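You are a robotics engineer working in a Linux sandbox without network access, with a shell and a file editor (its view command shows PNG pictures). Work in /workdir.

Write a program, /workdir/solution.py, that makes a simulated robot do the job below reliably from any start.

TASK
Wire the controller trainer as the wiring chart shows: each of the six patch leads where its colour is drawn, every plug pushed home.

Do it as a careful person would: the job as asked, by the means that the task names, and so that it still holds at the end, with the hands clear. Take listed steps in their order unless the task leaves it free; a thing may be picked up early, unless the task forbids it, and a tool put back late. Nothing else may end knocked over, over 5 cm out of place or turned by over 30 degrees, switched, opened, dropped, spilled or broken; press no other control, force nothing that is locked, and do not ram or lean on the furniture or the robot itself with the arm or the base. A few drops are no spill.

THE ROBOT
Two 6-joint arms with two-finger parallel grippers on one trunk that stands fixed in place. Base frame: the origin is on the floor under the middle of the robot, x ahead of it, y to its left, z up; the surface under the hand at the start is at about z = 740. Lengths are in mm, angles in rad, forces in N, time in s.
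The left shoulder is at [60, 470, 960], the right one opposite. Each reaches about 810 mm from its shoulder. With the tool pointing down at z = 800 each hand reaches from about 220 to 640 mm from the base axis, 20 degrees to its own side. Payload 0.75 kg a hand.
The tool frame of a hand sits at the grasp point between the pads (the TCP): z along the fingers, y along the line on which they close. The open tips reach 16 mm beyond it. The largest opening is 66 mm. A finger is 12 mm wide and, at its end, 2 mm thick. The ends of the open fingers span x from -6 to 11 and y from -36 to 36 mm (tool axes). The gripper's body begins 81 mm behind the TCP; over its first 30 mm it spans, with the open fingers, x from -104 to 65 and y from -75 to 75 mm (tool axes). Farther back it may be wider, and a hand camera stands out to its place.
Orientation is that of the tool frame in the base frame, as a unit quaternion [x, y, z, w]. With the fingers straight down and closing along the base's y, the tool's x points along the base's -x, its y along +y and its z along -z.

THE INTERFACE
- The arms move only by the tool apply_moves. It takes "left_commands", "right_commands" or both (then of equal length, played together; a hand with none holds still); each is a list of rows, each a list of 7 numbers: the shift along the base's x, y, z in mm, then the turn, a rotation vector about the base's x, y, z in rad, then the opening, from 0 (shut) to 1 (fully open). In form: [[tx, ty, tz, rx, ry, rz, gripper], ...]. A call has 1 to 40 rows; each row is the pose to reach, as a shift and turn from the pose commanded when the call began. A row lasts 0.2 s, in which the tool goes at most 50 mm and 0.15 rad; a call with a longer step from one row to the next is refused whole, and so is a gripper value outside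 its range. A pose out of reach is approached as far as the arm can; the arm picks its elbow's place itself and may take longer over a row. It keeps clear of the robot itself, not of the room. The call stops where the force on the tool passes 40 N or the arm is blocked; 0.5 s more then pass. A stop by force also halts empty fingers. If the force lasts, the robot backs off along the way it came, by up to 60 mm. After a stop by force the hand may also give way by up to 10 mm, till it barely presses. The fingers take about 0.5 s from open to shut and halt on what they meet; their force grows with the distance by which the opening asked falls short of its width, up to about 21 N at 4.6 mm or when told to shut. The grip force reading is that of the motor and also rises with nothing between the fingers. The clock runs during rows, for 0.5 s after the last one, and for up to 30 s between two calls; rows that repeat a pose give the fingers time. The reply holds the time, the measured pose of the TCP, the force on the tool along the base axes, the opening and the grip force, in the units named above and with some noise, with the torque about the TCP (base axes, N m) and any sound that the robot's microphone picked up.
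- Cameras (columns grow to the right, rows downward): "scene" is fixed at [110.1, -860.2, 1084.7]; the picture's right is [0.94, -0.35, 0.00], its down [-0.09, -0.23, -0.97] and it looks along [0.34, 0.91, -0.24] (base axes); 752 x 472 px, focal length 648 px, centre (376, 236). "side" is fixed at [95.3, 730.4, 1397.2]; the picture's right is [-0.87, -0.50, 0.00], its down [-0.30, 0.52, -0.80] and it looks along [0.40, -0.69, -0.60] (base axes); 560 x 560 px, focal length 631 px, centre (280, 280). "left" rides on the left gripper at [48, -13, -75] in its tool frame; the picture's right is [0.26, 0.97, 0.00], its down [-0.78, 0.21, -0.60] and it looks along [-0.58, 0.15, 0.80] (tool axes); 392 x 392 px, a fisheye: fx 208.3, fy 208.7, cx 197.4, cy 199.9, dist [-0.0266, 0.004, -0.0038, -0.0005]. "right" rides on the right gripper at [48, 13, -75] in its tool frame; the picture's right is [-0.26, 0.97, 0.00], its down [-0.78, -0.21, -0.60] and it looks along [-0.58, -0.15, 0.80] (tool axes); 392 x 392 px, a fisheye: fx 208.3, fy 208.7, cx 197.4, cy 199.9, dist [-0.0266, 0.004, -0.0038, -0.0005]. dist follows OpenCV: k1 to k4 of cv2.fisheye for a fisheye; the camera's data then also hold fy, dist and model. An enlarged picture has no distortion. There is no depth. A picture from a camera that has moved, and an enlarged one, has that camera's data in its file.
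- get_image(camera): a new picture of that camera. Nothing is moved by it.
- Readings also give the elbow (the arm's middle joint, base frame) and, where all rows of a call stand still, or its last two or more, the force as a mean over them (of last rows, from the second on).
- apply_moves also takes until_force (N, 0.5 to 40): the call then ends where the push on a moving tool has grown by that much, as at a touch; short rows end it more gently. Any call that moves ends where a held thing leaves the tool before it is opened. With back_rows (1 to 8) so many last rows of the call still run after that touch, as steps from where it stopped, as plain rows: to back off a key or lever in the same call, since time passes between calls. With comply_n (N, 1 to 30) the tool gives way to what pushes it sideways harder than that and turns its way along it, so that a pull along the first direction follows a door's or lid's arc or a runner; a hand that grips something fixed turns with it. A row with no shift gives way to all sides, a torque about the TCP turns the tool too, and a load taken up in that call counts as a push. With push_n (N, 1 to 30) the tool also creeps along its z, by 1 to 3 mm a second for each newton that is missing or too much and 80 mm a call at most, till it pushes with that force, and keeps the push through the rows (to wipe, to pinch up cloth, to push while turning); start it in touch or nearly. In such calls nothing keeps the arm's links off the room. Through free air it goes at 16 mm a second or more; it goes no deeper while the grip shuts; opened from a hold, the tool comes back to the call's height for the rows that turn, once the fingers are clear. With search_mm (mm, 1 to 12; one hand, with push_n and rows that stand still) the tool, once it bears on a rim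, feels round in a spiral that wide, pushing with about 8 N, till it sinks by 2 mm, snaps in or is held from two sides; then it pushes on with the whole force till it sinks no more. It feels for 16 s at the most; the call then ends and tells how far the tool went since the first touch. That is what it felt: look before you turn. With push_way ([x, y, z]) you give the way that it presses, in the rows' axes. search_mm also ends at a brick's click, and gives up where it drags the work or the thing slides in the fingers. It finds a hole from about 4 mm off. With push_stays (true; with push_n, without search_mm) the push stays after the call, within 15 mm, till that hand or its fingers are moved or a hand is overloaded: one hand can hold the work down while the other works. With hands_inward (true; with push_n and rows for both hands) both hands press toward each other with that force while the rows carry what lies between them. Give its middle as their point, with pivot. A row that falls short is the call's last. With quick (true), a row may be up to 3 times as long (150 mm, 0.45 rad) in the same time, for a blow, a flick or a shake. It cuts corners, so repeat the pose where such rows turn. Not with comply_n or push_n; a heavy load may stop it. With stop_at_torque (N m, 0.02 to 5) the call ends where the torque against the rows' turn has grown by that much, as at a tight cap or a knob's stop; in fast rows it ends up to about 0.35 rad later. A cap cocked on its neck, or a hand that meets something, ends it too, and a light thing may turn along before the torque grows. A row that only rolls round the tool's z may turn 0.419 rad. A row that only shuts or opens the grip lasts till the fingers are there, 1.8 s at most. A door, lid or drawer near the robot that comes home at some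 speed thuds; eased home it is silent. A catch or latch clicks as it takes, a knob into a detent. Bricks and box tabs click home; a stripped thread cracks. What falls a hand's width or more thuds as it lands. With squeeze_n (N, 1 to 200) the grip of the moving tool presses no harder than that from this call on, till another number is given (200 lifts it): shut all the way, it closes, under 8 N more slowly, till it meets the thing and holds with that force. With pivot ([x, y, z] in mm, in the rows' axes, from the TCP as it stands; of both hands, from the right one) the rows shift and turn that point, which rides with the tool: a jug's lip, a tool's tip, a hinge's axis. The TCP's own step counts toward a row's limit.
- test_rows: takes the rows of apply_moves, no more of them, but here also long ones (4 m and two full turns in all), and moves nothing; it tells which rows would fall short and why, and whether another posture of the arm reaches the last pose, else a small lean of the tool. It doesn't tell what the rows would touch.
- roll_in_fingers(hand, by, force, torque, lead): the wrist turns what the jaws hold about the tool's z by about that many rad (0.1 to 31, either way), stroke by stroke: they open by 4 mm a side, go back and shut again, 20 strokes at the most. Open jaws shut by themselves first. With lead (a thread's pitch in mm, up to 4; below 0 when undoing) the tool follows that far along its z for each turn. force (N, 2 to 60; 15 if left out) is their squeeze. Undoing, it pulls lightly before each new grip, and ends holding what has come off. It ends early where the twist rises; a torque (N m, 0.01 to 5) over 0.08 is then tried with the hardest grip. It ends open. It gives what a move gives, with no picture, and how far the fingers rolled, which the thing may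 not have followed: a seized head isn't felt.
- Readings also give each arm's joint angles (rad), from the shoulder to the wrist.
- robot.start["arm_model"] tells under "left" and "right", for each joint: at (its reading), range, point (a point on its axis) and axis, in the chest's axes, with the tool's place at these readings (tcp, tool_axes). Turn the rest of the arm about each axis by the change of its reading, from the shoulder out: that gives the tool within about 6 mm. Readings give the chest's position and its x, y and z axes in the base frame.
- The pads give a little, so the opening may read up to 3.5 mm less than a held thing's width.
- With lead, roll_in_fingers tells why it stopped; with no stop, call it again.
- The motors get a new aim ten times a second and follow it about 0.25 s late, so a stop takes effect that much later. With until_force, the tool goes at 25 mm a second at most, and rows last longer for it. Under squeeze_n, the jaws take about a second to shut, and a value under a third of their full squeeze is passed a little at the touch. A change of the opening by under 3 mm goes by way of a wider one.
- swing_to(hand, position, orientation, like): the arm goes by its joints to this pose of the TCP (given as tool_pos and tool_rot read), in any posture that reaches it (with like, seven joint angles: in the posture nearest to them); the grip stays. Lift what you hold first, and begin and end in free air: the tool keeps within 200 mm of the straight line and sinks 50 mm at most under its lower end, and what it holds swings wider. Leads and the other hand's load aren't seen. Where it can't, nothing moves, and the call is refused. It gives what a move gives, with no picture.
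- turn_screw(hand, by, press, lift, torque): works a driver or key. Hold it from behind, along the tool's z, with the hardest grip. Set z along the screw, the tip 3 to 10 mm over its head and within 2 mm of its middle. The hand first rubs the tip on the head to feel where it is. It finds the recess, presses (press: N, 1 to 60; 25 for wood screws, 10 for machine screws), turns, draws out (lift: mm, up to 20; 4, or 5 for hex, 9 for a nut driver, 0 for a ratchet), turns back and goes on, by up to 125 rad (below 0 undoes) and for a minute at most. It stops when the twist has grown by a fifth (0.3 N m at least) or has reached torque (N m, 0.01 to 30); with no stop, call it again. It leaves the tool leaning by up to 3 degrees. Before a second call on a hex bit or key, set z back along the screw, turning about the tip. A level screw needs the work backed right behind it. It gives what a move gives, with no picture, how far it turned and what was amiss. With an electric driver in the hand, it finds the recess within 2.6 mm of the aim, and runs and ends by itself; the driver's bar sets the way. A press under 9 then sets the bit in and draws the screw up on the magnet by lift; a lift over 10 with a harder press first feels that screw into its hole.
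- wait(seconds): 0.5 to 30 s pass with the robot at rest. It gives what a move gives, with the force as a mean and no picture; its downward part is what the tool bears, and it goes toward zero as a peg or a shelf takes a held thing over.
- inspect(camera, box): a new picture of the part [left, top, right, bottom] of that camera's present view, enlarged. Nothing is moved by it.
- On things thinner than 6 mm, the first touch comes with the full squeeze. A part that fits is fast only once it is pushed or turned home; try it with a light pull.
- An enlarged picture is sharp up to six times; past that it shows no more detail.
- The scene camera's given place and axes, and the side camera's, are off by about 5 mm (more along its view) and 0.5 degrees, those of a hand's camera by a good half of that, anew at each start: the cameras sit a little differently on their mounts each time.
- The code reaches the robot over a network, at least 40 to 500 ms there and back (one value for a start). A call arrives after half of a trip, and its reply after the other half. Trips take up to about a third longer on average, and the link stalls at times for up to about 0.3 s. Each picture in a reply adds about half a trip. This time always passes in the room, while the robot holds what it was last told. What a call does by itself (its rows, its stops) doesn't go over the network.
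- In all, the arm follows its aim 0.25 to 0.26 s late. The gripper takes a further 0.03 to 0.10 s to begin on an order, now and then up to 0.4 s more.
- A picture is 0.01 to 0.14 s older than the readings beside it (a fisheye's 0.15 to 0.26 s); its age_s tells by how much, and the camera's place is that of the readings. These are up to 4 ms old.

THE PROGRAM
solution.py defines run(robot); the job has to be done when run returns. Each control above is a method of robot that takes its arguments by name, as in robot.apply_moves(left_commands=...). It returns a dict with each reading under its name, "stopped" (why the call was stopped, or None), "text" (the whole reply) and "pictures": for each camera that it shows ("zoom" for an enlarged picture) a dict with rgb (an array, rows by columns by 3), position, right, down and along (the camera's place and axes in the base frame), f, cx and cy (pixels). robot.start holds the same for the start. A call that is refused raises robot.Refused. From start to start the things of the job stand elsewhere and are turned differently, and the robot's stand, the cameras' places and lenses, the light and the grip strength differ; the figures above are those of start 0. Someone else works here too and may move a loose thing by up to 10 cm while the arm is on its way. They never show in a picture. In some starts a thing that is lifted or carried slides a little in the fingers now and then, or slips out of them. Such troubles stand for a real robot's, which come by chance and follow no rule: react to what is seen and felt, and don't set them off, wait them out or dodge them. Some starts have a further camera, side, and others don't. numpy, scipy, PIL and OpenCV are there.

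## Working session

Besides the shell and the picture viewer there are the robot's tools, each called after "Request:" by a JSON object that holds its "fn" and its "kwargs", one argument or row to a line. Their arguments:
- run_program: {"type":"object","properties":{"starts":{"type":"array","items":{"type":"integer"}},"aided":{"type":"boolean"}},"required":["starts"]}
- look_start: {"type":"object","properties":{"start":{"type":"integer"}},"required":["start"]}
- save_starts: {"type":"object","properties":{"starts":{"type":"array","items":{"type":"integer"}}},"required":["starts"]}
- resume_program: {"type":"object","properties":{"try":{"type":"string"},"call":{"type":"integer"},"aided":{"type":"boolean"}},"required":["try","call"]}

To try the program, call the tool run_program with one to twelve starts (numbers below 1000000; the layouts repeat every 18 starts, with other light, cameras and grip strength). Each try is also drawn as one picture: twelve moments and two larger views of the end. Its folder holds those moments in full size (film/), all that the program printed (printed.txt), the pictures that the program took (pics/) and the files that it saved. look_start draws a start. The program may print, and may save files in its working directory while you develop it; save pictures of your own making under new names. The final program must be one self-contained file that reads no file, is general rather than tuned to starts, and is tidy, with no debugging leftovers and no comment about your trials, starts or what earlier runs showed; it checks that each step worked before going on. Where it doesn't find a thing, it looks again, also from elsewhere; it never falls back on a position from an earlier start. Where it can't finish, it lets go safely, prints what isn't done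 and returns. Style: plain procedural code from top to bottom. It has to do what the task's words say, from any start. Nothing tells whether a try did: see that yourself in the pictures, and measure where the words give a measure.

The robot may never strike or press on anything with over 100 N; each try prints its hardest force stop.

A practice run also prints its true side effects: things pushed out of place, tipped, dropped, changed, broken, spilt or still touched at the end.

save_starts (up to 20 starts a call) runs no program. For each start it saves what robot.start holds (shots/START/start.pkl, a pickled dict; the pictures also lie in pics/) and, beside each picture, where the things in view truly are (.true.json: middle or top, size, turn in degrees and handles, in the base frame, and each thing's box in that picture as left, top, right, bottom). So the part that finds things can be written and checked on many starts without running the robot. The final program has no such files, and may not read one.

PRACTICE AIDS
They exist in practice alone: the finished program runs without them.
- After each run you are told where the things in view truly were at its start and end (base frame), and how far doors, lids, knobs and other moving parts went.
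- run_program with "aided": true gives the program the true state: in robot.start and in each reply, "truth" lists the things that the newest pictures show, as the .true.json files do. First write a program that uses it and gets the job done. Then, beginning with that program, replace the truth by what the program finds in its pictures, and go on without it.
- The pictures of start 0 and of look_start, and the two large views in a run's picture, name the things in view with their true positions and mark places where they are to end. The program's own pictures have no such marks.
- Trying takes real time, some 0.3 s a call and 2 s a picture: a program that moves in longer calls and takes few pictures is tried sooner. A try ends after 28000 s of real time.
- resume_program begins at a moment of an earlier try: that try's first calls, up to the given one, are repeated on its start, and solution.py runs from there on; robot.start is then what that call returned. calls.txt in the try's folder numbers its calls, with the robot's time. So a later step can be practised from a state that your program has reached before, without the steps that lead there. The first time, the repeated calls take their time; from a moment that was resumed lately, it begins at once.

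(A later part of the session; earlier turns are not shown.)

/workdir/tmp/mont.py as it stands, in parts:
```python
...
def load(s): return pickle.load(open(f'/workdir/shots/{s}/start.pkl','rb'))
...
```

View /workdir/tmp/m_scene_0.png

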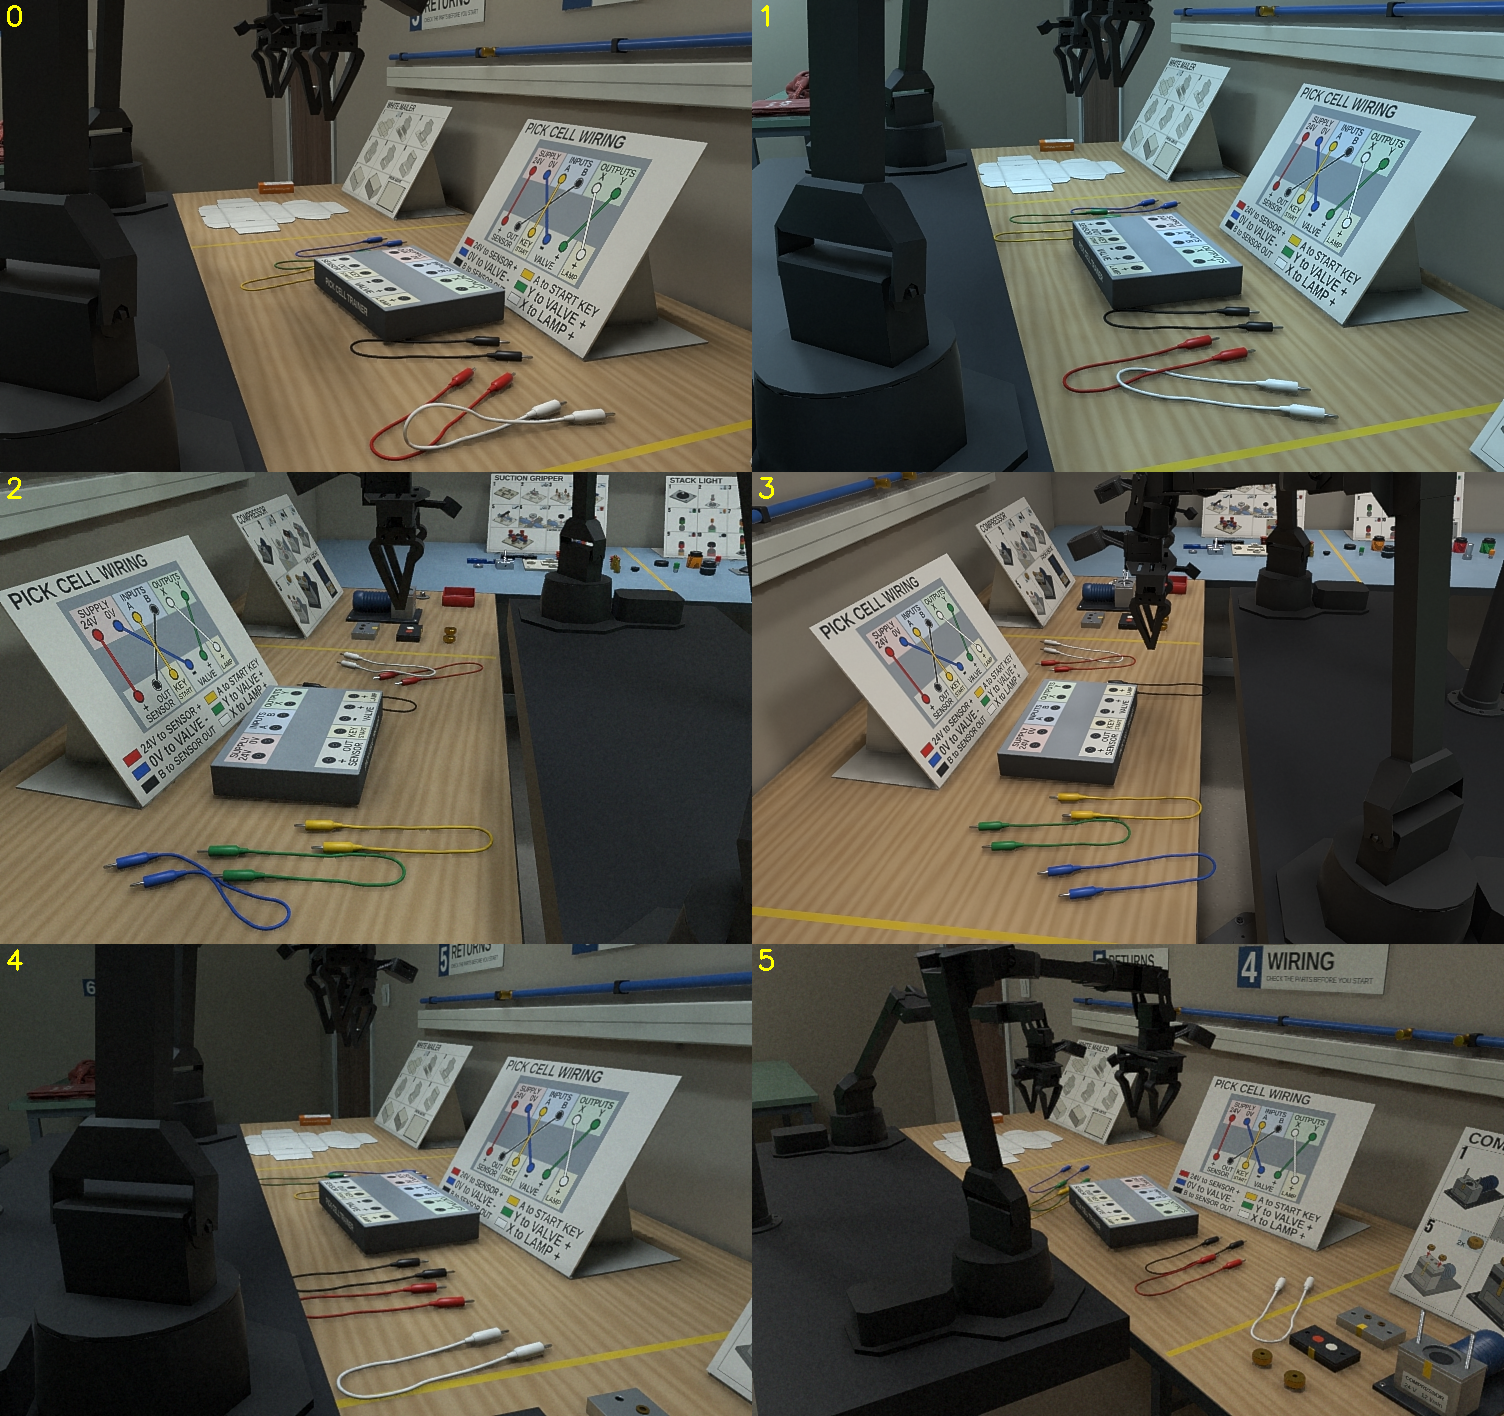

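View /workdir/tmp/m_side_0.png

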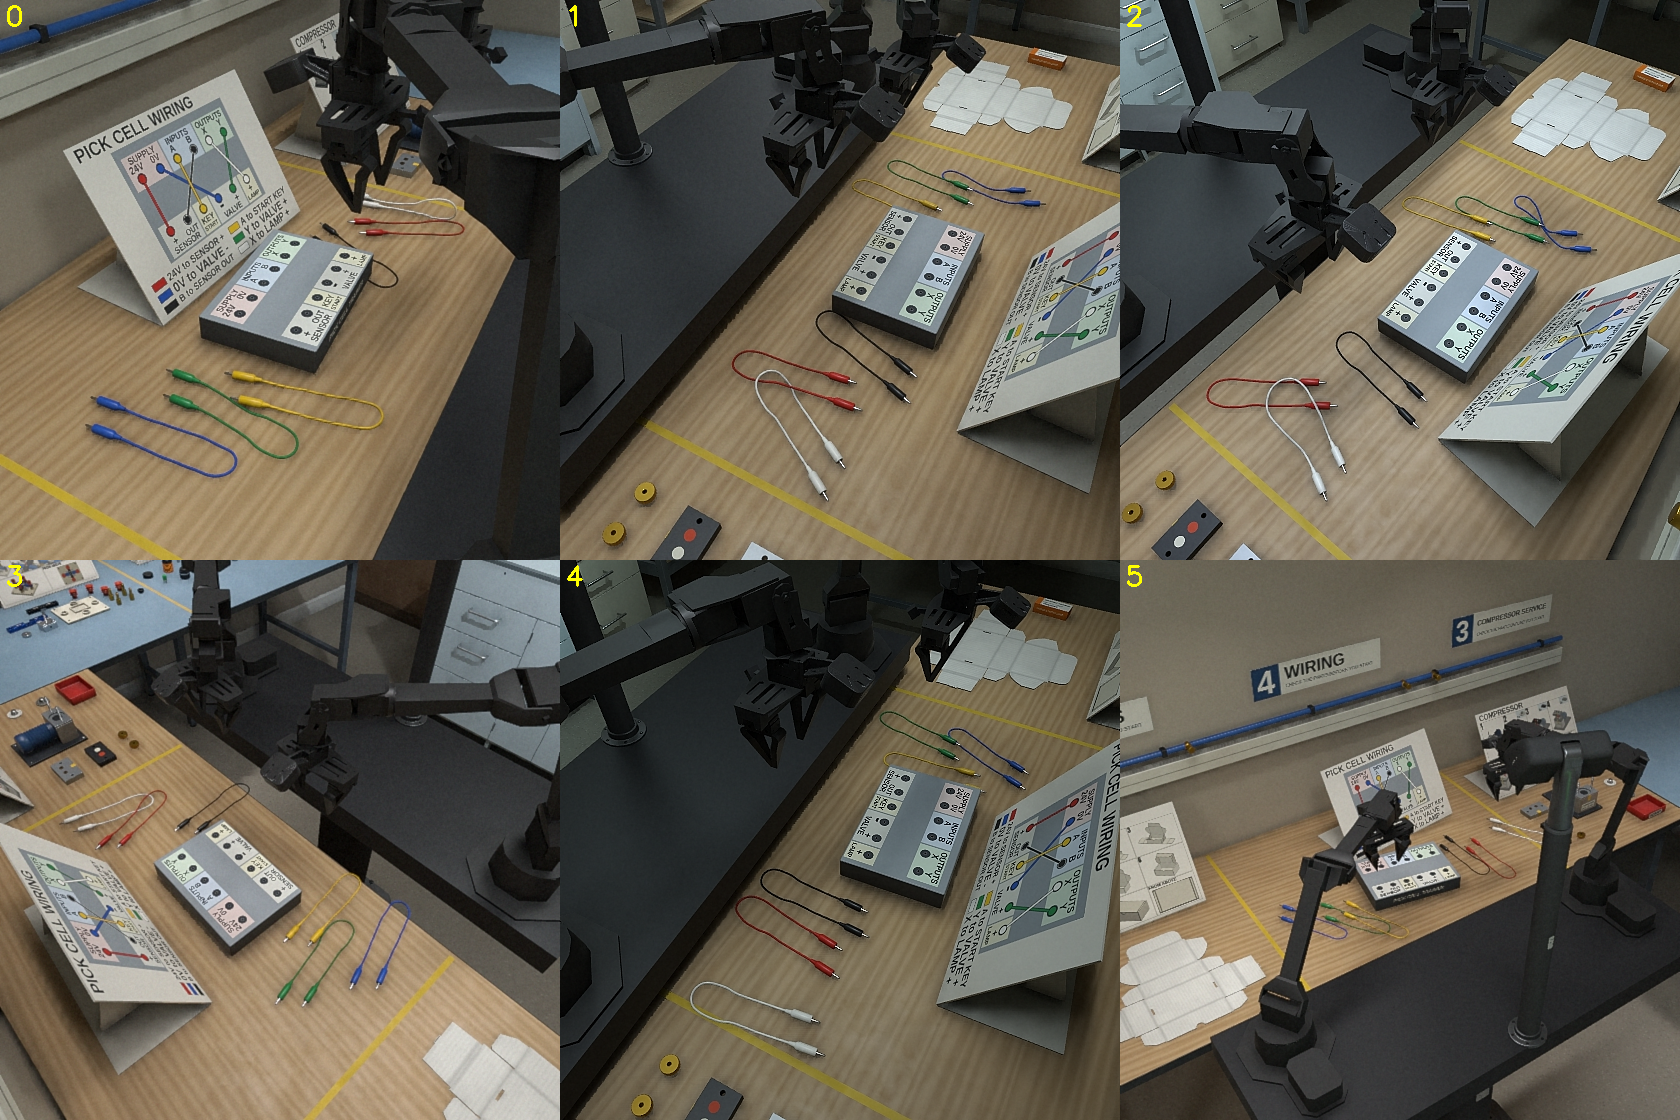

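View /workdir/tmp/m_scene_1.png

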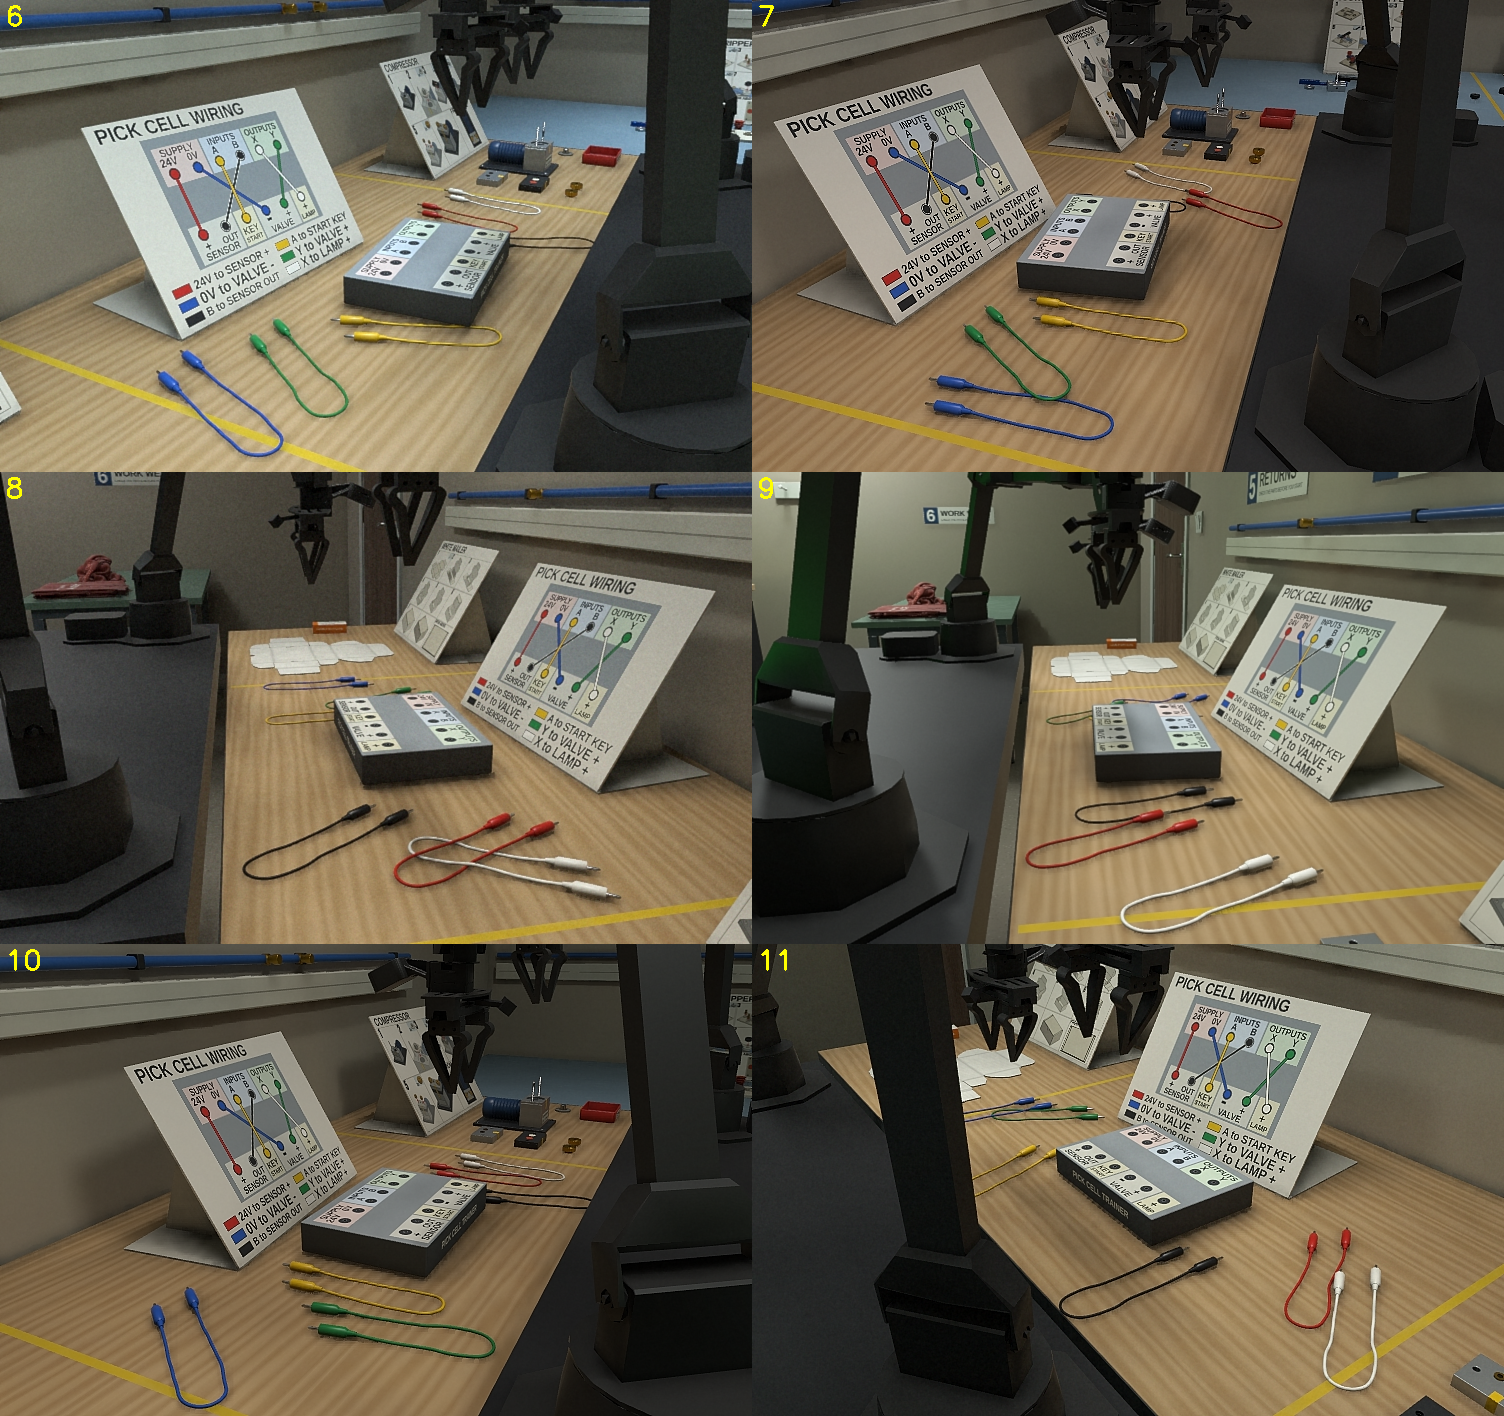

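View /workdir/tmp/m_scene_2.png

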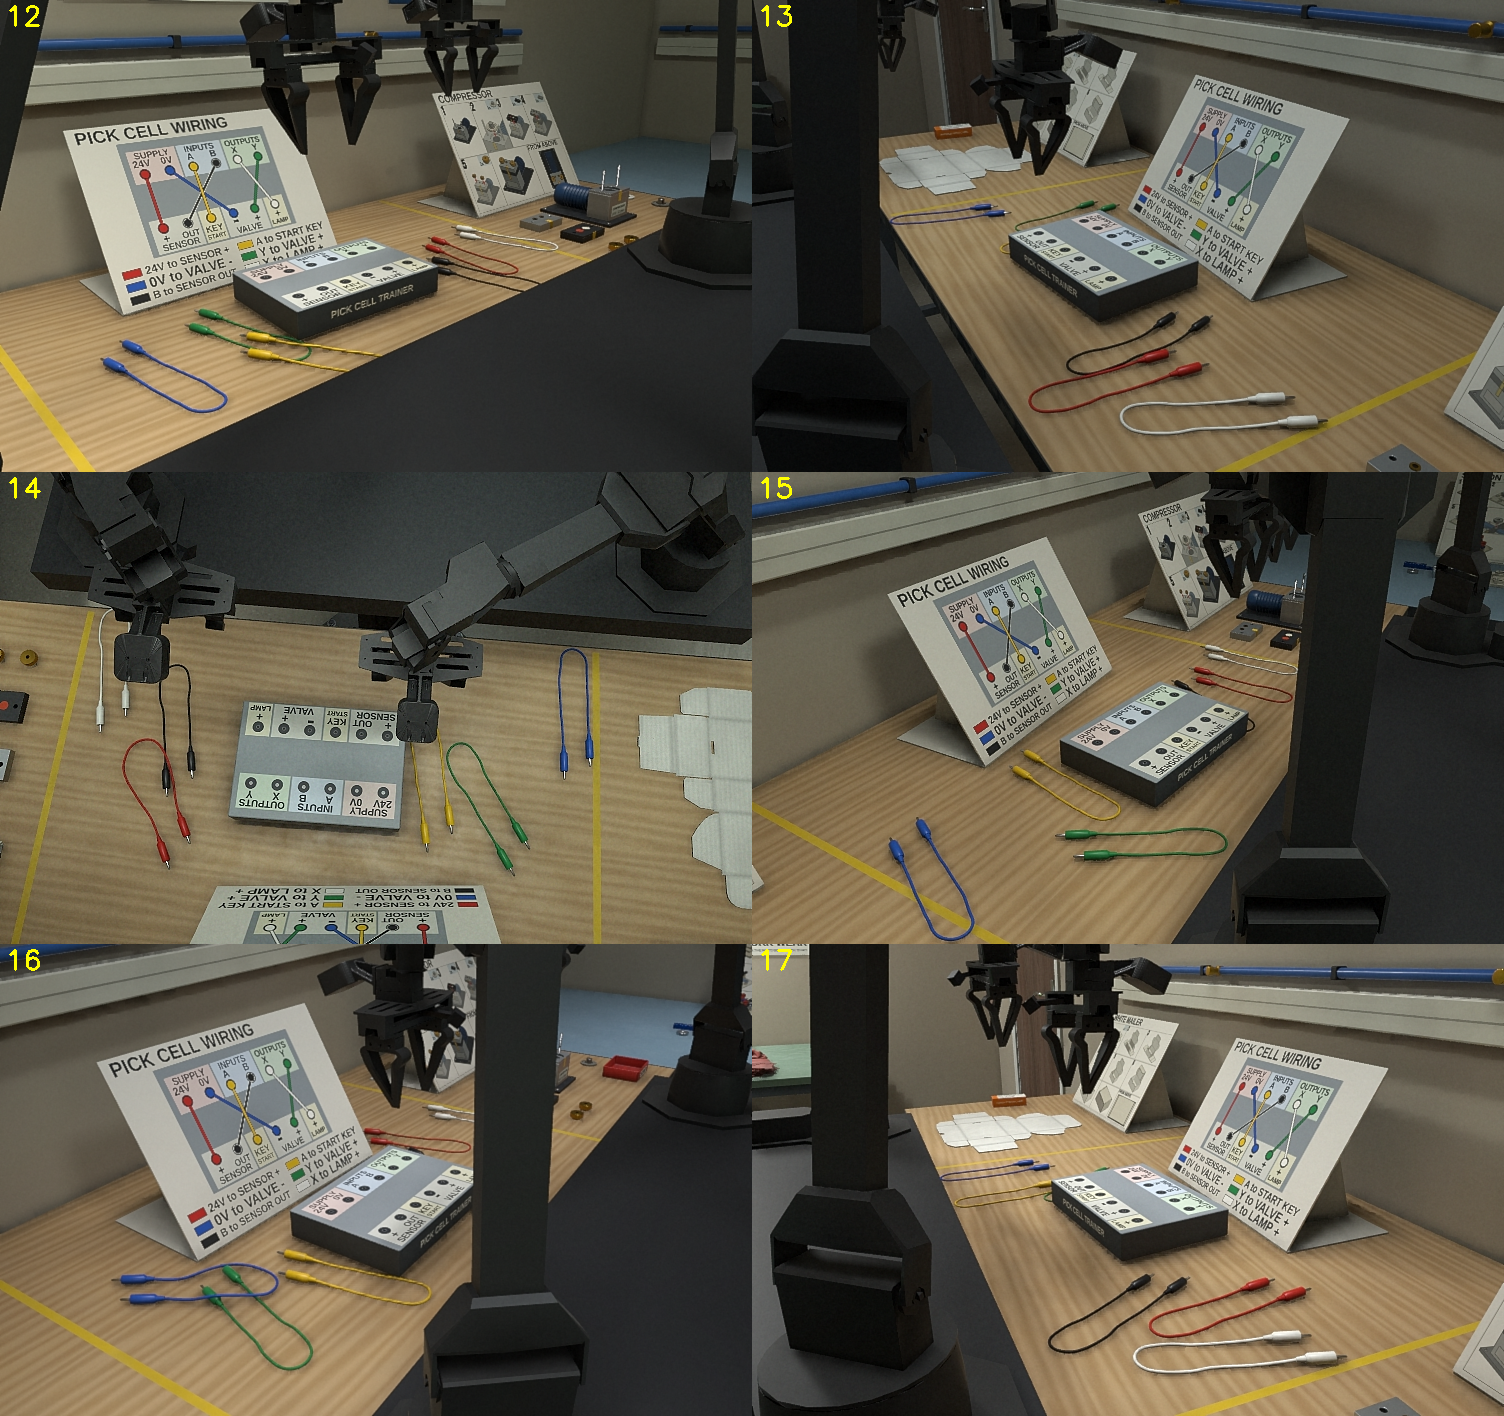

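View /workdir/tmp/m_left_0.png

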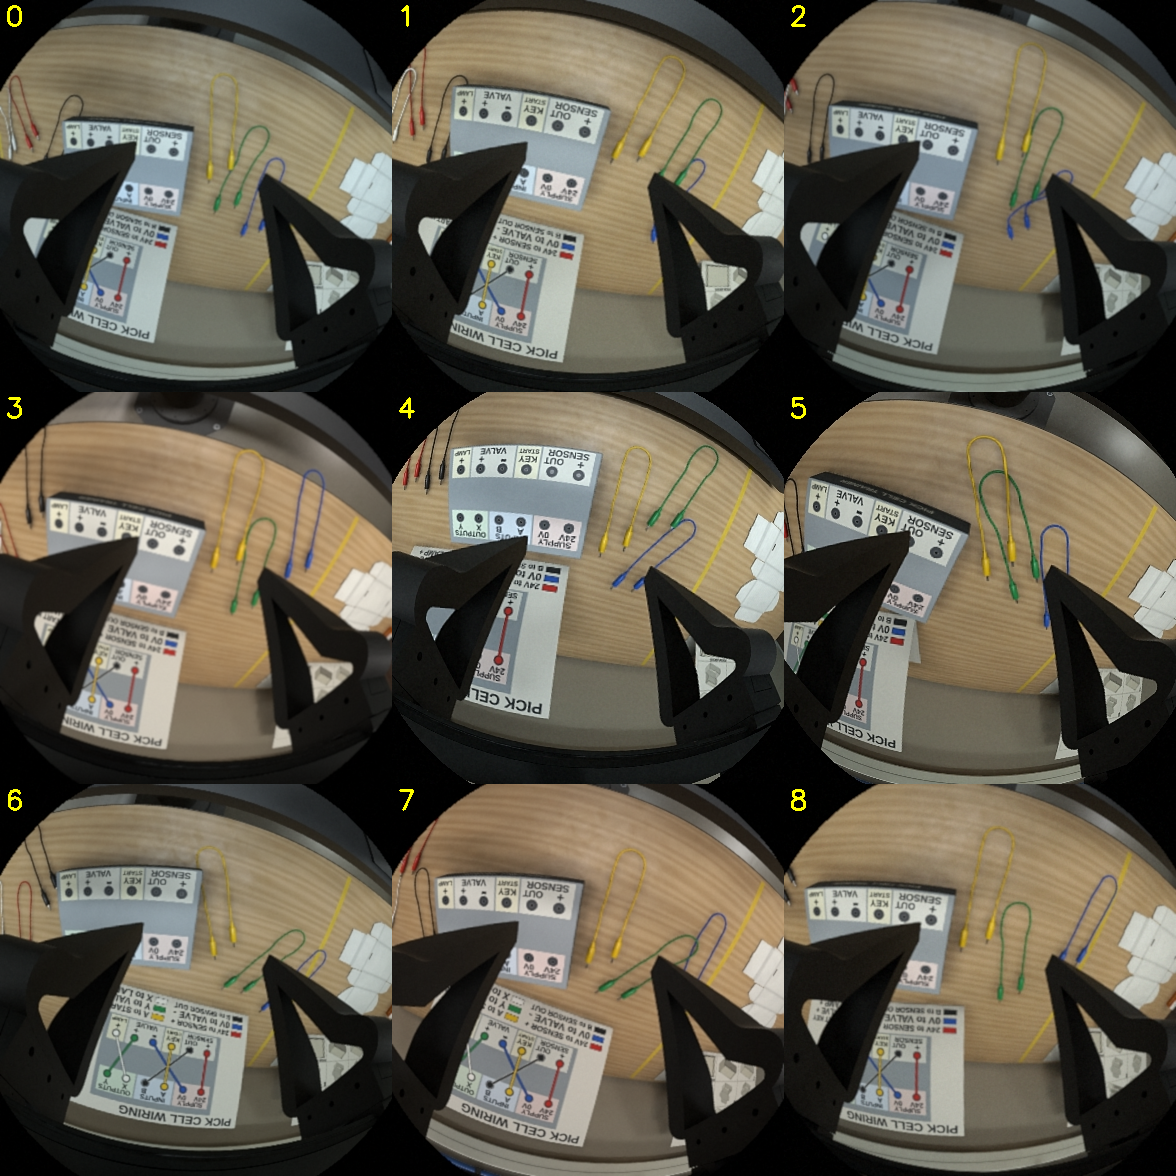

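```bash
cd /workdir; python3 -c "
import json,glob,pickle
for s in range(18):
    T={}
    for f in sorted(glob.glob(f'shots/{s}/pics/*.true.json')):
        for t in json.load(open(f))['things']:
            T[(t['name'],tuple(t['centre']))]=t
    d=pickle.load(open(f'shots/{s}/start.pkl','rb'))
    print(s,d['left_tool_pos'],d['right_tool_pos'],d['chest position'],d['arm_model']['left']['point'][1], d['pictures']['scene']['position'],d['pictures']['side']['position'])
    print('   ',' '.join(f\"{k[0].split()[0][:3]}({k[1][0]:.0f},{k[1][1]:.0f},{k[1][2]:.0f}|{t.get('yaw'):.0f},{t.get('tilt')})\" for k,t in sorted(T.items()) if 'plug' in k[0]))
    print('   ',[ (k,{a:b for a,b in t.items() if a not in ('name','box')}) for k,t in T.items() if 'plug' not in k[0] and 'lead' not in k[0]], [(k[0],t['top_z']) for k,t in T.items() if 'lead' in k[0] and t['top_z']>750])
"
```

```text
0 [324.3, 142.7, 1063.2] [315.3, -161.0, 1054.5] [-0.1, 0.1, 960.0] [60.0, 470.0, 0.0] [ 110.1 -860.2 1084.7] [  95.3  730.4 1397.2]
    bla(524,-172,746|-116,90) bla(527,-221,746|-116,90) blu(566,371,746|-84,90) blu(595,330,746|-84,90) gre(510,279,746|-86,90) gre(537,237,746|-86,90) red(447,-251,746|-59,90) red(483,-278,746|-62,90) yel(427,232,746|-76,90) yel(460,196,746|-76,90)
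    [] [('white patch lead', 788.0)]
1 [330.8, 125.3, 1018.9] [317.5, -156.7, 1060.0] [-0.1, -0.0, 960.2] [60.0, 470.0, 0.0] [ 123.3 -890.7 1117.9] [ 621.9 -673.6 1501.1]
    bla(482,-168,746|-109,90) bla(491,-216,746|-109,90) blu(526,373,746|-67,90) blu(565,343,746|-67,90) gre(411,332,746|-100,90) gre(427,286,746|-100,90) red(400,-234,746|-82,90) red(429,-273,746|-85,90) yel(375,236,746|-98,90) yel(392,190,746|-98,90)
    [] []
2 [338.5, 103.3, 1021.0] [400.9, -281.9, 1061.1] [-0.1, 0.0, 960.0] [60.0, 470.0, 0.0] [ 258.6  782.5 1182.1] [ 742.5 -555.2 1579.1]
    bla(518,-214,746|-99,90) bla(535,-260,746|-99,90) blu(566,285,746|-58,90) blu(609,261,746|-58,90) gre(485,267,746|-80,90) gre(517,229,746|-80,90) red(363,-311,746|-54,90) red(407,-332,746|-54,90) yel(392,204,746|-81,90) yel(423,165,746|-81,90)
    [] [('white patch lead', 755.0)]
3 [324.3, 143.1, 1000.3] [328.5, -131.6, 1029.1] [-0.3, 0.1, 960.1] [60.0, 470.0, 0.0] [ 264.2  884.8 1287.8] [ 790.3  537.  1619.9]
    bla(399,-144,746|-83,90) bla(428,-183,746|-83,90) blu(387,395,746|-72,90) blu(423,361,746|-72,90) gre(511,325,746|-78,90) gre(543,288,746|-78,90) red(558,-238,746|-74,90) red(596,-267,746|-76,90) yel(416,249,746|-83,90) yel(444,210,746|-83,90)
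    [] []
4 [365.6, 204.1, 1043.4] [264.0, -119.7, 1080.8] [0.1, -0.0, 960.0] [60.0, 470.0, 0.0] [ 105.9 -848.5 1083.8] [ 576.1 -580.9 1551.1]
    bla(366,-110,746|-92,90) bla(388,-154,746|-92,90) blu(528,365,746|-112,90) blu(534,316,746|-112,90) gre(368,383,746|-103,90) gre(382,336,746|-103,90) red(359,-193,746|-98,90) red(377,-239,746|-98,90) yel(436,301,746|-87,90) yel(463,259,746|-87,90)
    [] []
5 [352.8, 24.6, 969.6] [348.2, -384.4, 1038.4] [0.2, -0.1, 960.0] [60.0, 470.0, 0.0] [ -215.5 -1219.1  1262. ] [-990.3  871.4 2216.1]
    bla(547,-324,746|-84,90) bla(576,-364,746|-84,90) blu(521,245,746|-60,90) blu(564,220,746|-60,90) gre(456,140,746|-58,90) gre(511,124,746|-56,90) red(489,-384,746|-87,90) red(515,-426,746|-87,90) yel(437,90,746|-66,90) yel(476,60,746|-67,90)
    [] []
6 [321.5, 149.1, 1052.1] [333.1, -119.9, 1053.6] [-0.1, -0.1, 959.8] [60.0, 470.0, 0.0] [  65.7  904.9 1178.4] [ 748.6 -462.1 1669.6]
    bla(352,-150,746|-62,90) bla(394,-176,746|-62,90) blu(573,438,746|-110,90) blu(581,389,746|-110,90) gre(529,271,746|-122,90) gre(531,320,746|-122,90) red(527,-248,746|-96,90) red(547,-293,746|-96,90) yel(415,242,746|-67,90) yel(454,212,746|-67,90)
    [] []
7 [359.4, 213.4, 1017.7] [342.9, -86.9, 1017.9] [-0.0, -0.1, 960.0] [60.0, 470.0, 0.0] [ 125.2  943.3 1222.6] [ 692.2  615.1 1648.3]
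    bla(555,-105,746|-77,90) bla(588,-141,746|-77,90) blu(498,480,746|-86,90) blu(519,441,746|-85,90) gre(544,294,746|-123,90) gre(546,344,746|-122,90) red(376,-181,746|-113,90) red(381,-230,746|-113,90) yel(461,284,746|-87,90) yel(488,242,746|-87,90)
    [] []
8 [343.7, 85.1, 1008.4] [402.3, -344.3, 1074.5] [0.2, -0.1, 959.9] [60.0, 470.0, 0.0] [  223.4 -1003.7  1110.3] [ 573.6  710.3 1430.1]
    bla(360,-278,746|-58,90) bla(403,-302,746|-58,90) blu(451,346,746|-95,90) blu(471,301,746|-95,90) gre(549,238,746|-76,90) gre(582,202,746|-76,90) red(522,-338,746|-62,89) red(564,-368,746|-66,89) yel(442,142,746|-89,90) yel(466,99,746|-89,90)
    [] []
9 [341.0, 95.1, 995.0] [328.4, -133.0, 1028.4] [0.1, -0.1, 960.0] [60.0, 470.0, 0.0] [ 236.2 -908.6 1092.1] [  399.4 -1053.2  1651.1]
    bla(440,-171,746|-82,90) bla(470,-211,746|-82,90) blu(539,345,746|-55,90) blu(583,323,746|-55,90) gre(386,299,746|-64,90) gre(426,273,746|-67,89) red(365,-238,746|-70,90) red(402,-270,746|-70,90) yel(500,232,746|-95,90) yel(521,187,746|-95,90)
    [] []
10 [341.1, 95.9, 1002.3] [311.8, -169.1, 1086.2] [-0.1, -0.2, 959.9] [60.0, 470.0, 0.0] [  70.5  850.4 1140.2] [  64.1 -995.4 1609.2]
    bla(361,-159,746|-72,90) bla(397,-193,746|-72,90) blu(588,323,746|-128,90) blu(596,372,746|-128,90) gre(397,309,746|-78,90) gre(430,272,746|-78,90) red(478,-249,746|-82,90) red(508,-288,746|-82,90) yel(484,237,746|-85,90) yel(512,196,746|-85,90)
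    [] []
11 [348.9, 57.5, 970.8] [342.9, -240.0, 1059.7] [0.1, 0.0, 959.9] [60.0, 470.0, 0.0] [ -39.4 -817.9 1259.3] [ 540.9 -717.9 1591.7]
    bla(421,-261,746|-93,90) bla(443,-306,746|-93,90) blu(517,349,746|-101,90) blu(533,302,746|-101,90) gre(580,198,746|-126,90) gre(586,247,746|-126,90) red(596,-352,746|-54,90) red(641,-373,746|-54,90) yel(410,136,746|-74,90) yel(445,101,746|-74,90)
    [] []
12 [287.5, 38.0, 1047.3] [429.7, -348.3, 1066.4] [-0.0, -0.1, 959.8] [60.0, 470.0, 0.0] [-262.1  462.1 1163.2] [  28.7 -838.3 1478.4]
    bla(448,-334,746|-74,90) bla(483,-369,746|-74,90) blu(512,218,746|-79,90) blu(544,181,746|-79,90) gre(531,88,746|-73,90) gre(567,54,746|-73,90) red(537,-408,746|-89,90) red(562,-451,746|-89,90) yel(408,65,746|-59,90) yel(451,40,746|-61,89)
    [] []
13 [335.3, 706.0, 1002.3] [331.1, -125.2, 1005.6] [-0.2, -0.2, 960.0] [60.0, 470.0, 0.0] [  49.6 -819.6 1211.3] [ 178.4  728.2 1770.7]
    bla(502,-162,746|-71,90) bla(538,-195,746|-71,90) blu(423,400,746|-106,90) blu(434,352,746|-106,90) gre(614,308,746|-80,90) gre(644,269,746|-81,90) red(440,-233,746|-95,90) red(460,-278,746|-95,90) yel(555,237,746|-78,90) yel(588,196,746|-89,90)
    [] []
14 [351.1, 45.1, 970.2] [346.1, -235.2, 1088.9] [0.0, -0.1, 960.0] [60.0, 470.0, 0.0] [ 642.4   18.  1803.7] [ 267.2 -852.4 1385.8]
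    bla(457,-308,746|-77,90) bla(490,-344,746|-77,90) blu(378,352,746|-88,90) blu(404,309,746|-88,90) gre(526,241,746|-57,90) gre(570,218,746|-57,90) red(565,-301,746|-61,90) red(607,-327,746|-61,90) yel(509,125,746|-78,90) yel(541,88,746|-78,90)
    [] []
15 [261.3, 126.1, 1087.8] [308.3, -173.4, 1055.9] [-0.1, 0.2, 959.9] [60.0, 470.0, 0.0] [   3.1  801.3 1291.5] [ 151.3 -707.4 1496.7]
    bla(484,-160,746|-108,90) bla(493,-208,746|-108,90) blu(588,425,746|-115,90) blu(592,375,746|-115,90) gre(360,297,746|-54,90) gre(405,276,746|-54,90) red(463,-248,746|-89,90) red(488,-291,746|-89,90) yel(565,201,746|-100,90) yel(581,154,746|-100,90)
    [] []
16 [320.5, 151.7, 1012.9] [271.3, -102.5, 1066.3] [0.1, 0.0, 960.0] [60.0, 470.0, 0.0] [ -37.1  770.1 1269.1] [  732.5 -1074.5  2192.4]
    bla(487,-134,746|-106,90) bla(498,-182,746|-106,90) blu(574,386,746|-54,90) blu(619,366,746|-54,90) gre(505,333,746|-106,90) gre(516,285,746|-106,90) red(582,-185,746|-71,90) red(619,-217,746|-71,90) yel(438,240,746|-76,90) yel(471,204,746|-76,90)
    [] [('blue patch lead', 755.0)]
17 [276.0, 88.3, 1057.2] [320.6, -150.6, 1024.3] [-0.1, -0.1, 960.1] [60.0, 470.0, 0.0] [  84.3 -871.4 1155.5] [ 233.7  624.4 1598.8]
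    bla(393,-183,746|-63,90) bla(434,-210,746|-63,90) blu(386,400,746|-92,90) blu(408,357,746|-92,90) gre(511,280,746|-60,90) gre(554,255,746|-60,90) red(533,-253,746|-85,90) red(561,-293,746|-85,90) yel(389,250,746|-90,90) yel(413,207,746|-91,89)
    [] []
```

Request:
{"fn": "look_start", "kwargs": {
  "start": 14
}}

```text
time_s: 0.0
left_tool_pos: [351.1, 45.1, 970.2]
left_tool_rot: [0.001, 1.0, 0.006, -0.004]
left_ft_force: [-0.3, 1.1, 0.1]
left_wrist_torque: [-0.01, 0.0, 0.02]
left_gripper_width: 66.0
left_finger_force: 0.0
left_joint angles: [0.97, 0.597, 0.0, 0.988, 0.0, 1.569, 0.967]
left_elbow: [182.9, 289.9, 1175.0]
right_tool_pos: [346.1, -235.2, 1088.9]
right_tool_rot: [-0.001, 1.0, -0.004, -0.004]
right_ft_force: [-0.2, -0.5, 0.0]
right_wrist_torque: [0.0, -0.02, -0.04]
right_gripper_width: 66.0
right_finger_force: 0.1
right_joint angles: [0.688, 0.049, 0.0, 1.415, 0.0, 1.689, 0.684]
right_elbow: [116.9, -423.0, 1257.0]
chest position: [0.0, -0.1, 960.0]
chest axes: [[1.0, 0.0, 0.0], [0.0, 1.0, 0.0], [0.0, 0.0, 1.0]]
pictures: runs/002_start14/pics/000_scene.png, runs/002_start14/pics/000_right.png, runs/002_start14/pics/000_left.png, runs/002_start14/pics/000_side.png
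```

View /workdir/runs/002_start14/pics/000_scene.png

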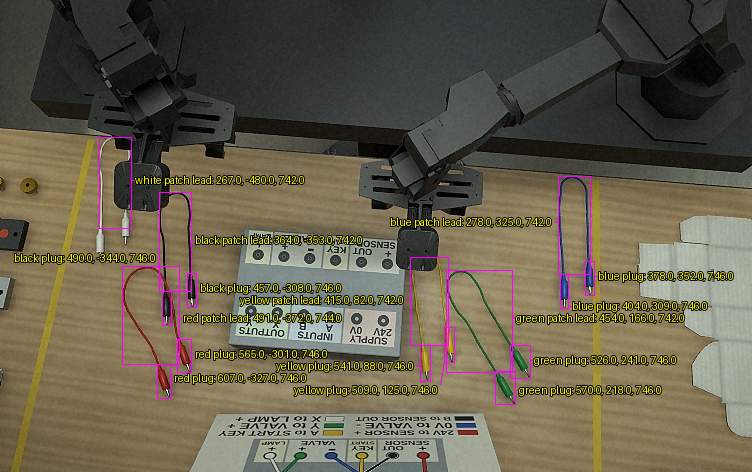

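```bash
cd /workdir; cat > solution.py <<'E'
import time, pickle, os
import numpy as np
from scipy.spatial.transform import Rotation as Rot

def run(robot):
    print(os.getcwd(), os.listdir('.'))
    print([a for a in dir(robot) if not a.startswith('_')])
    log=[]
    def call(name, **kw):
        t=time.time()
        r=getattr(robot,name)(**kw)
        print(name, 'real', round(time.time()-t,2), 'sim', r.get('time_s'), list(r.get('pictures',{}).keys()), r.get('stopped'))
        log.append((name,kw,r))
        return r
    r=call('inspect',camera='scene',box=[220,220,420,370]); print(r['text']); print({k:(v if k!='rgb' else v.shape) for k,v in r['pictures']['zoom'].items()}); print(r.get('truth'))
    r=call('inspect',camera='scene',box=[80,190,205,315]); print(r.get('truth'))
    r=call('inspect',camera='scene',box=[480,330,560,410])
    r=call('inspect',camera='left',box=[0,0,392,392]); print({k:(v if k!='rgb' else v.shape) for k,v in r['pictures']['zoom'].items()})
    r=call('inspect',camera='left',box=[100,100,300,300]); print({k:(v if k!='rgb' else v.shape) for k,v in r['pictures']['zoom'].items()})
    r=call('inspect',camera='left',box=[20,100,120,160]); print({k:(v if k!='rgb' else v.shape) for k,v in r['pictures']['zoom'].items()})
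    r=call('get_image',camera='left'); print(r['text'])
    rows=[[170*i/8,190*i/8,-150*i/8,0,0,0,1] for i in range(1,9)]
    r=call('test_rows',left_commands=rows); print(r['text'])
    r=call('apply_moves',left_commands=rows); print(r['text']); print(r.get('truth'))
    r=call('wait',seconds=1); print(r['text'])
    r=call('inspect',camera='left',box=[100,100,300,300])
    r=call('inspect',camera='scene',box=[440,200,640,420])
    rows=[[0,0,0,0,0,0,0.3]]*3
    r=call('apply_moves',left_commands=rows); print(r['text'])
    r=call('inspect',camera='left',box=[100,100,300,300])
    pickle.dump(log,open('log.pkl','wb'))
E
```

```text
(no output)
```

Request:
{"fn": "run_program", "kwargs": {
  "starts": [14],
  "aided": true
}}

```text
start 14: the program ran to its end; ended at 6 s after 14 calls; force stops 0; side effects: none; picture: runs/003_start14/film.png
truly, at the start (base frame, mm): red patch lead middle [491.0, -372.0, 744.0]; red plug middle [565.0, -301.0, 746.0], turned -61.0 degrees; red plug middle [607.0, -327.0, 746.0], turned -61.0 degrees; blue patch lead middle [278.0, 325.0, 742.0]; blue plug middle [378.0, 352.0, 746.0], turned -88.0 degrees; blue plug middle [404.0, 309.0, 746.0], turned -88.0 degrees; black patch lead middle [364.0, -353.0, 742.0]; black plug middle [457.0, -308.0, 746.0], turned -77.0 degrees; black plug middle [490.0, -344.0, 746.0], turned -77.0 degrees; yellow patch lead middle [415.0, 82.0, 742.0]; yellow plug middle [509.0, 125.0, 746.0], turned -78.0 degrees; yellow plug middle [541.0, 88.0, 746.0], turned -78.0 degrees; green patch lead middle [454.0, 166.0, 742.0]; green plug middle [526.0, 241.0, 746.0], turned -57.0 degrees; green plug middle [570.0, 218.0, 746.0], turned -57.0 degrees; white patch lead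 middle [267.0, -480.0, 742.0]
truly, at the end (base frame, mm): red patch lead middle [491.0, -372.0, 744.0]; red plug middle [565.0, -301.0, 746.0], turned -61.0 degrees; red plug middle [607.0, -327.0, 746.0], turned -61.0 degrees; blue patch lead middle [278.0, 325.0, 742.0]; blue plug middle [378.0, 352.0, 746.0], turned -88.0 degrees; blue plug middle [404.0, 309.0, 746.0], turned -88.0 degrees; black patch lead middle [364.0, -353.0, 742.0]; black plug middle [457.0, -308.0, 746.0], turned -77.0 degrees; black plug middle [490.0, -344.0, 746.0], turned -77.0 degrees; yellow patch lead middle [415.0, 82.0, 742.0]; yellow plug middle [509.0, 125.0, 746.0], turned -78.0 degrees; yellow plug middle [541.0, 88.0, 746.0], turned -78.0 degrees; green patch lead middle [454.0, 166.0, 742.0]; green plug middle [526.0, 241.0, 746.0], turned -57.0 degrees; green plug middle [570.0, 218.0, 746.0], turned -57.0 degrees; white patch lead middle [267.0, -480.0, 742.0]
 'green patch lead', 'centre': [454.0, 166.0, 742.0], 'corners': [[385.0, 146.0, 742.0], [405.0, 117.0, 742.0], [548.0, 203.0, 746.0], [504.0, 226.0, 746.0]], 'top_z': 746.0}, {'name': 'green plug', 'centre': [526.0, 241.0, 746.0], 'size': [12.0, 12.0, 57.0], 'yaw': -57.0, 'tilt': 90, 'foot_top_z': [740.0, 752.0]}, {'name': 'green plug', 'centre': [570.0, 218.0, 746.0], 'size': [12.0, 12.0, 57.0], 'yaw': -57.0, 'tilt': 90, 'foot_top_z': [740.0, 752.0]}, {'name': 'white patch lead', 'centre': [267.0, -480.0, 742.0], 'corners': [[195.0, -472.0, 742.0], [203.0, -507.0, 742.0], [367.0, -480.0, 746.0], [335.0, -443.0, 746.0]], 'top_z': 746.0}]
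wait real 1.03 sim 4.4 [] None
time_s: 4.4
left_tool_pos: [516.6, 233.6, 821.7]
left_tool_rot: [0.0, 1.0, 0.001, -0.006]
left_ft_force: [-4.4, 0.9, 1.1]
left_mean force: [-4.54, 1.76, 0.71]
left_wrist_torque: [0.02, 0.09, 0.02]
left_gripper_width: 66.0
left_finger_force: 0.1
left_joint angles: [0.476, 0.724, 0.0, 1.272, 0.005, 1.157, 0.473]
left_elbow: [276.0, 359.0, 1145.1]
right_tool_pos: [346.2, -235.1, 1088.8]
right_tool_rot: [-0.001, 1.0, -0.004, -0.004]
right_ft_force: [0.4, -0.8, 0.3]
right_mean force: [0.1, -0.2, 0.23]
right_wrist_torque: [-0.02, 0.04, -0.01]
right_gripper_width: 66.0
right_finger_force: 0.0
right_joint angles: [0.688, 0.049, 0.0, 1.415, -0.002, 1.689, 0.684]
right_elbow: [116.9, -423.0, 1257.0]
chest position: [0.0, -0.1, 960.0]
chest axes: [[1.0, 0.0, 0.0], [0.0, 1.0, 0.0], [0.0, 0.0, 1.0]]
inspect real 0.9 sim None ['zoom'] None
inspect real 0.8 sim None ['zoom'] None
apply_moves real 1.12 sim 5.9 [] None
time_s: 5.9
left_tool_pos: [517.0, 233.6, 821.8]
left_tool_rot: [0.001, 1.0, 0.001, -0.005]
left_ft_force: [-4.1, 1.9, 0.1]
left_mean force: [-4.24, 2.09, 0.69]
left_wrist_torque: [-0.03, 0.0, 0.03]
left_gripper_width: 20.2
left_finger_force: 0.0
left_joint angles: [0.476, 0.724, 0.0, 1.272, 0.003, 1.157, 0.473]
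left_elbow: [276.0, 359.0, 1145.1]
right_tool_pos: [346.3, -235.1, 1088.8]
right_tool_rot: [-0.001, 1.0, -0.004, -0.003]
right_ft_force: [-0.7, 0.3, 1.1]
right_mean force: [0.07, -0.26, 0.13]
right_wrist_torque: [-0.01, 0.05, 0.07]
right_gripper_width: 66.0
right_finger_force: 0.1
right_joint angles: [0.688, 0.049, 0.0, 1.415, -0.002, 1.689, 0.684]
right_elbow: [116.9, -423.0, 1257.0]
left joints allow a turn about the tool's z of: [3.491, -2.443]
chest position: [0.0, -0.1, 960.0]
chest axes: [[1.0, 0.0, 0.0], [0.0, 1.0, 0.0], [0.0, 0.0, 1.0]]
inspect real 1.11 sim None ['zoom'] None
```

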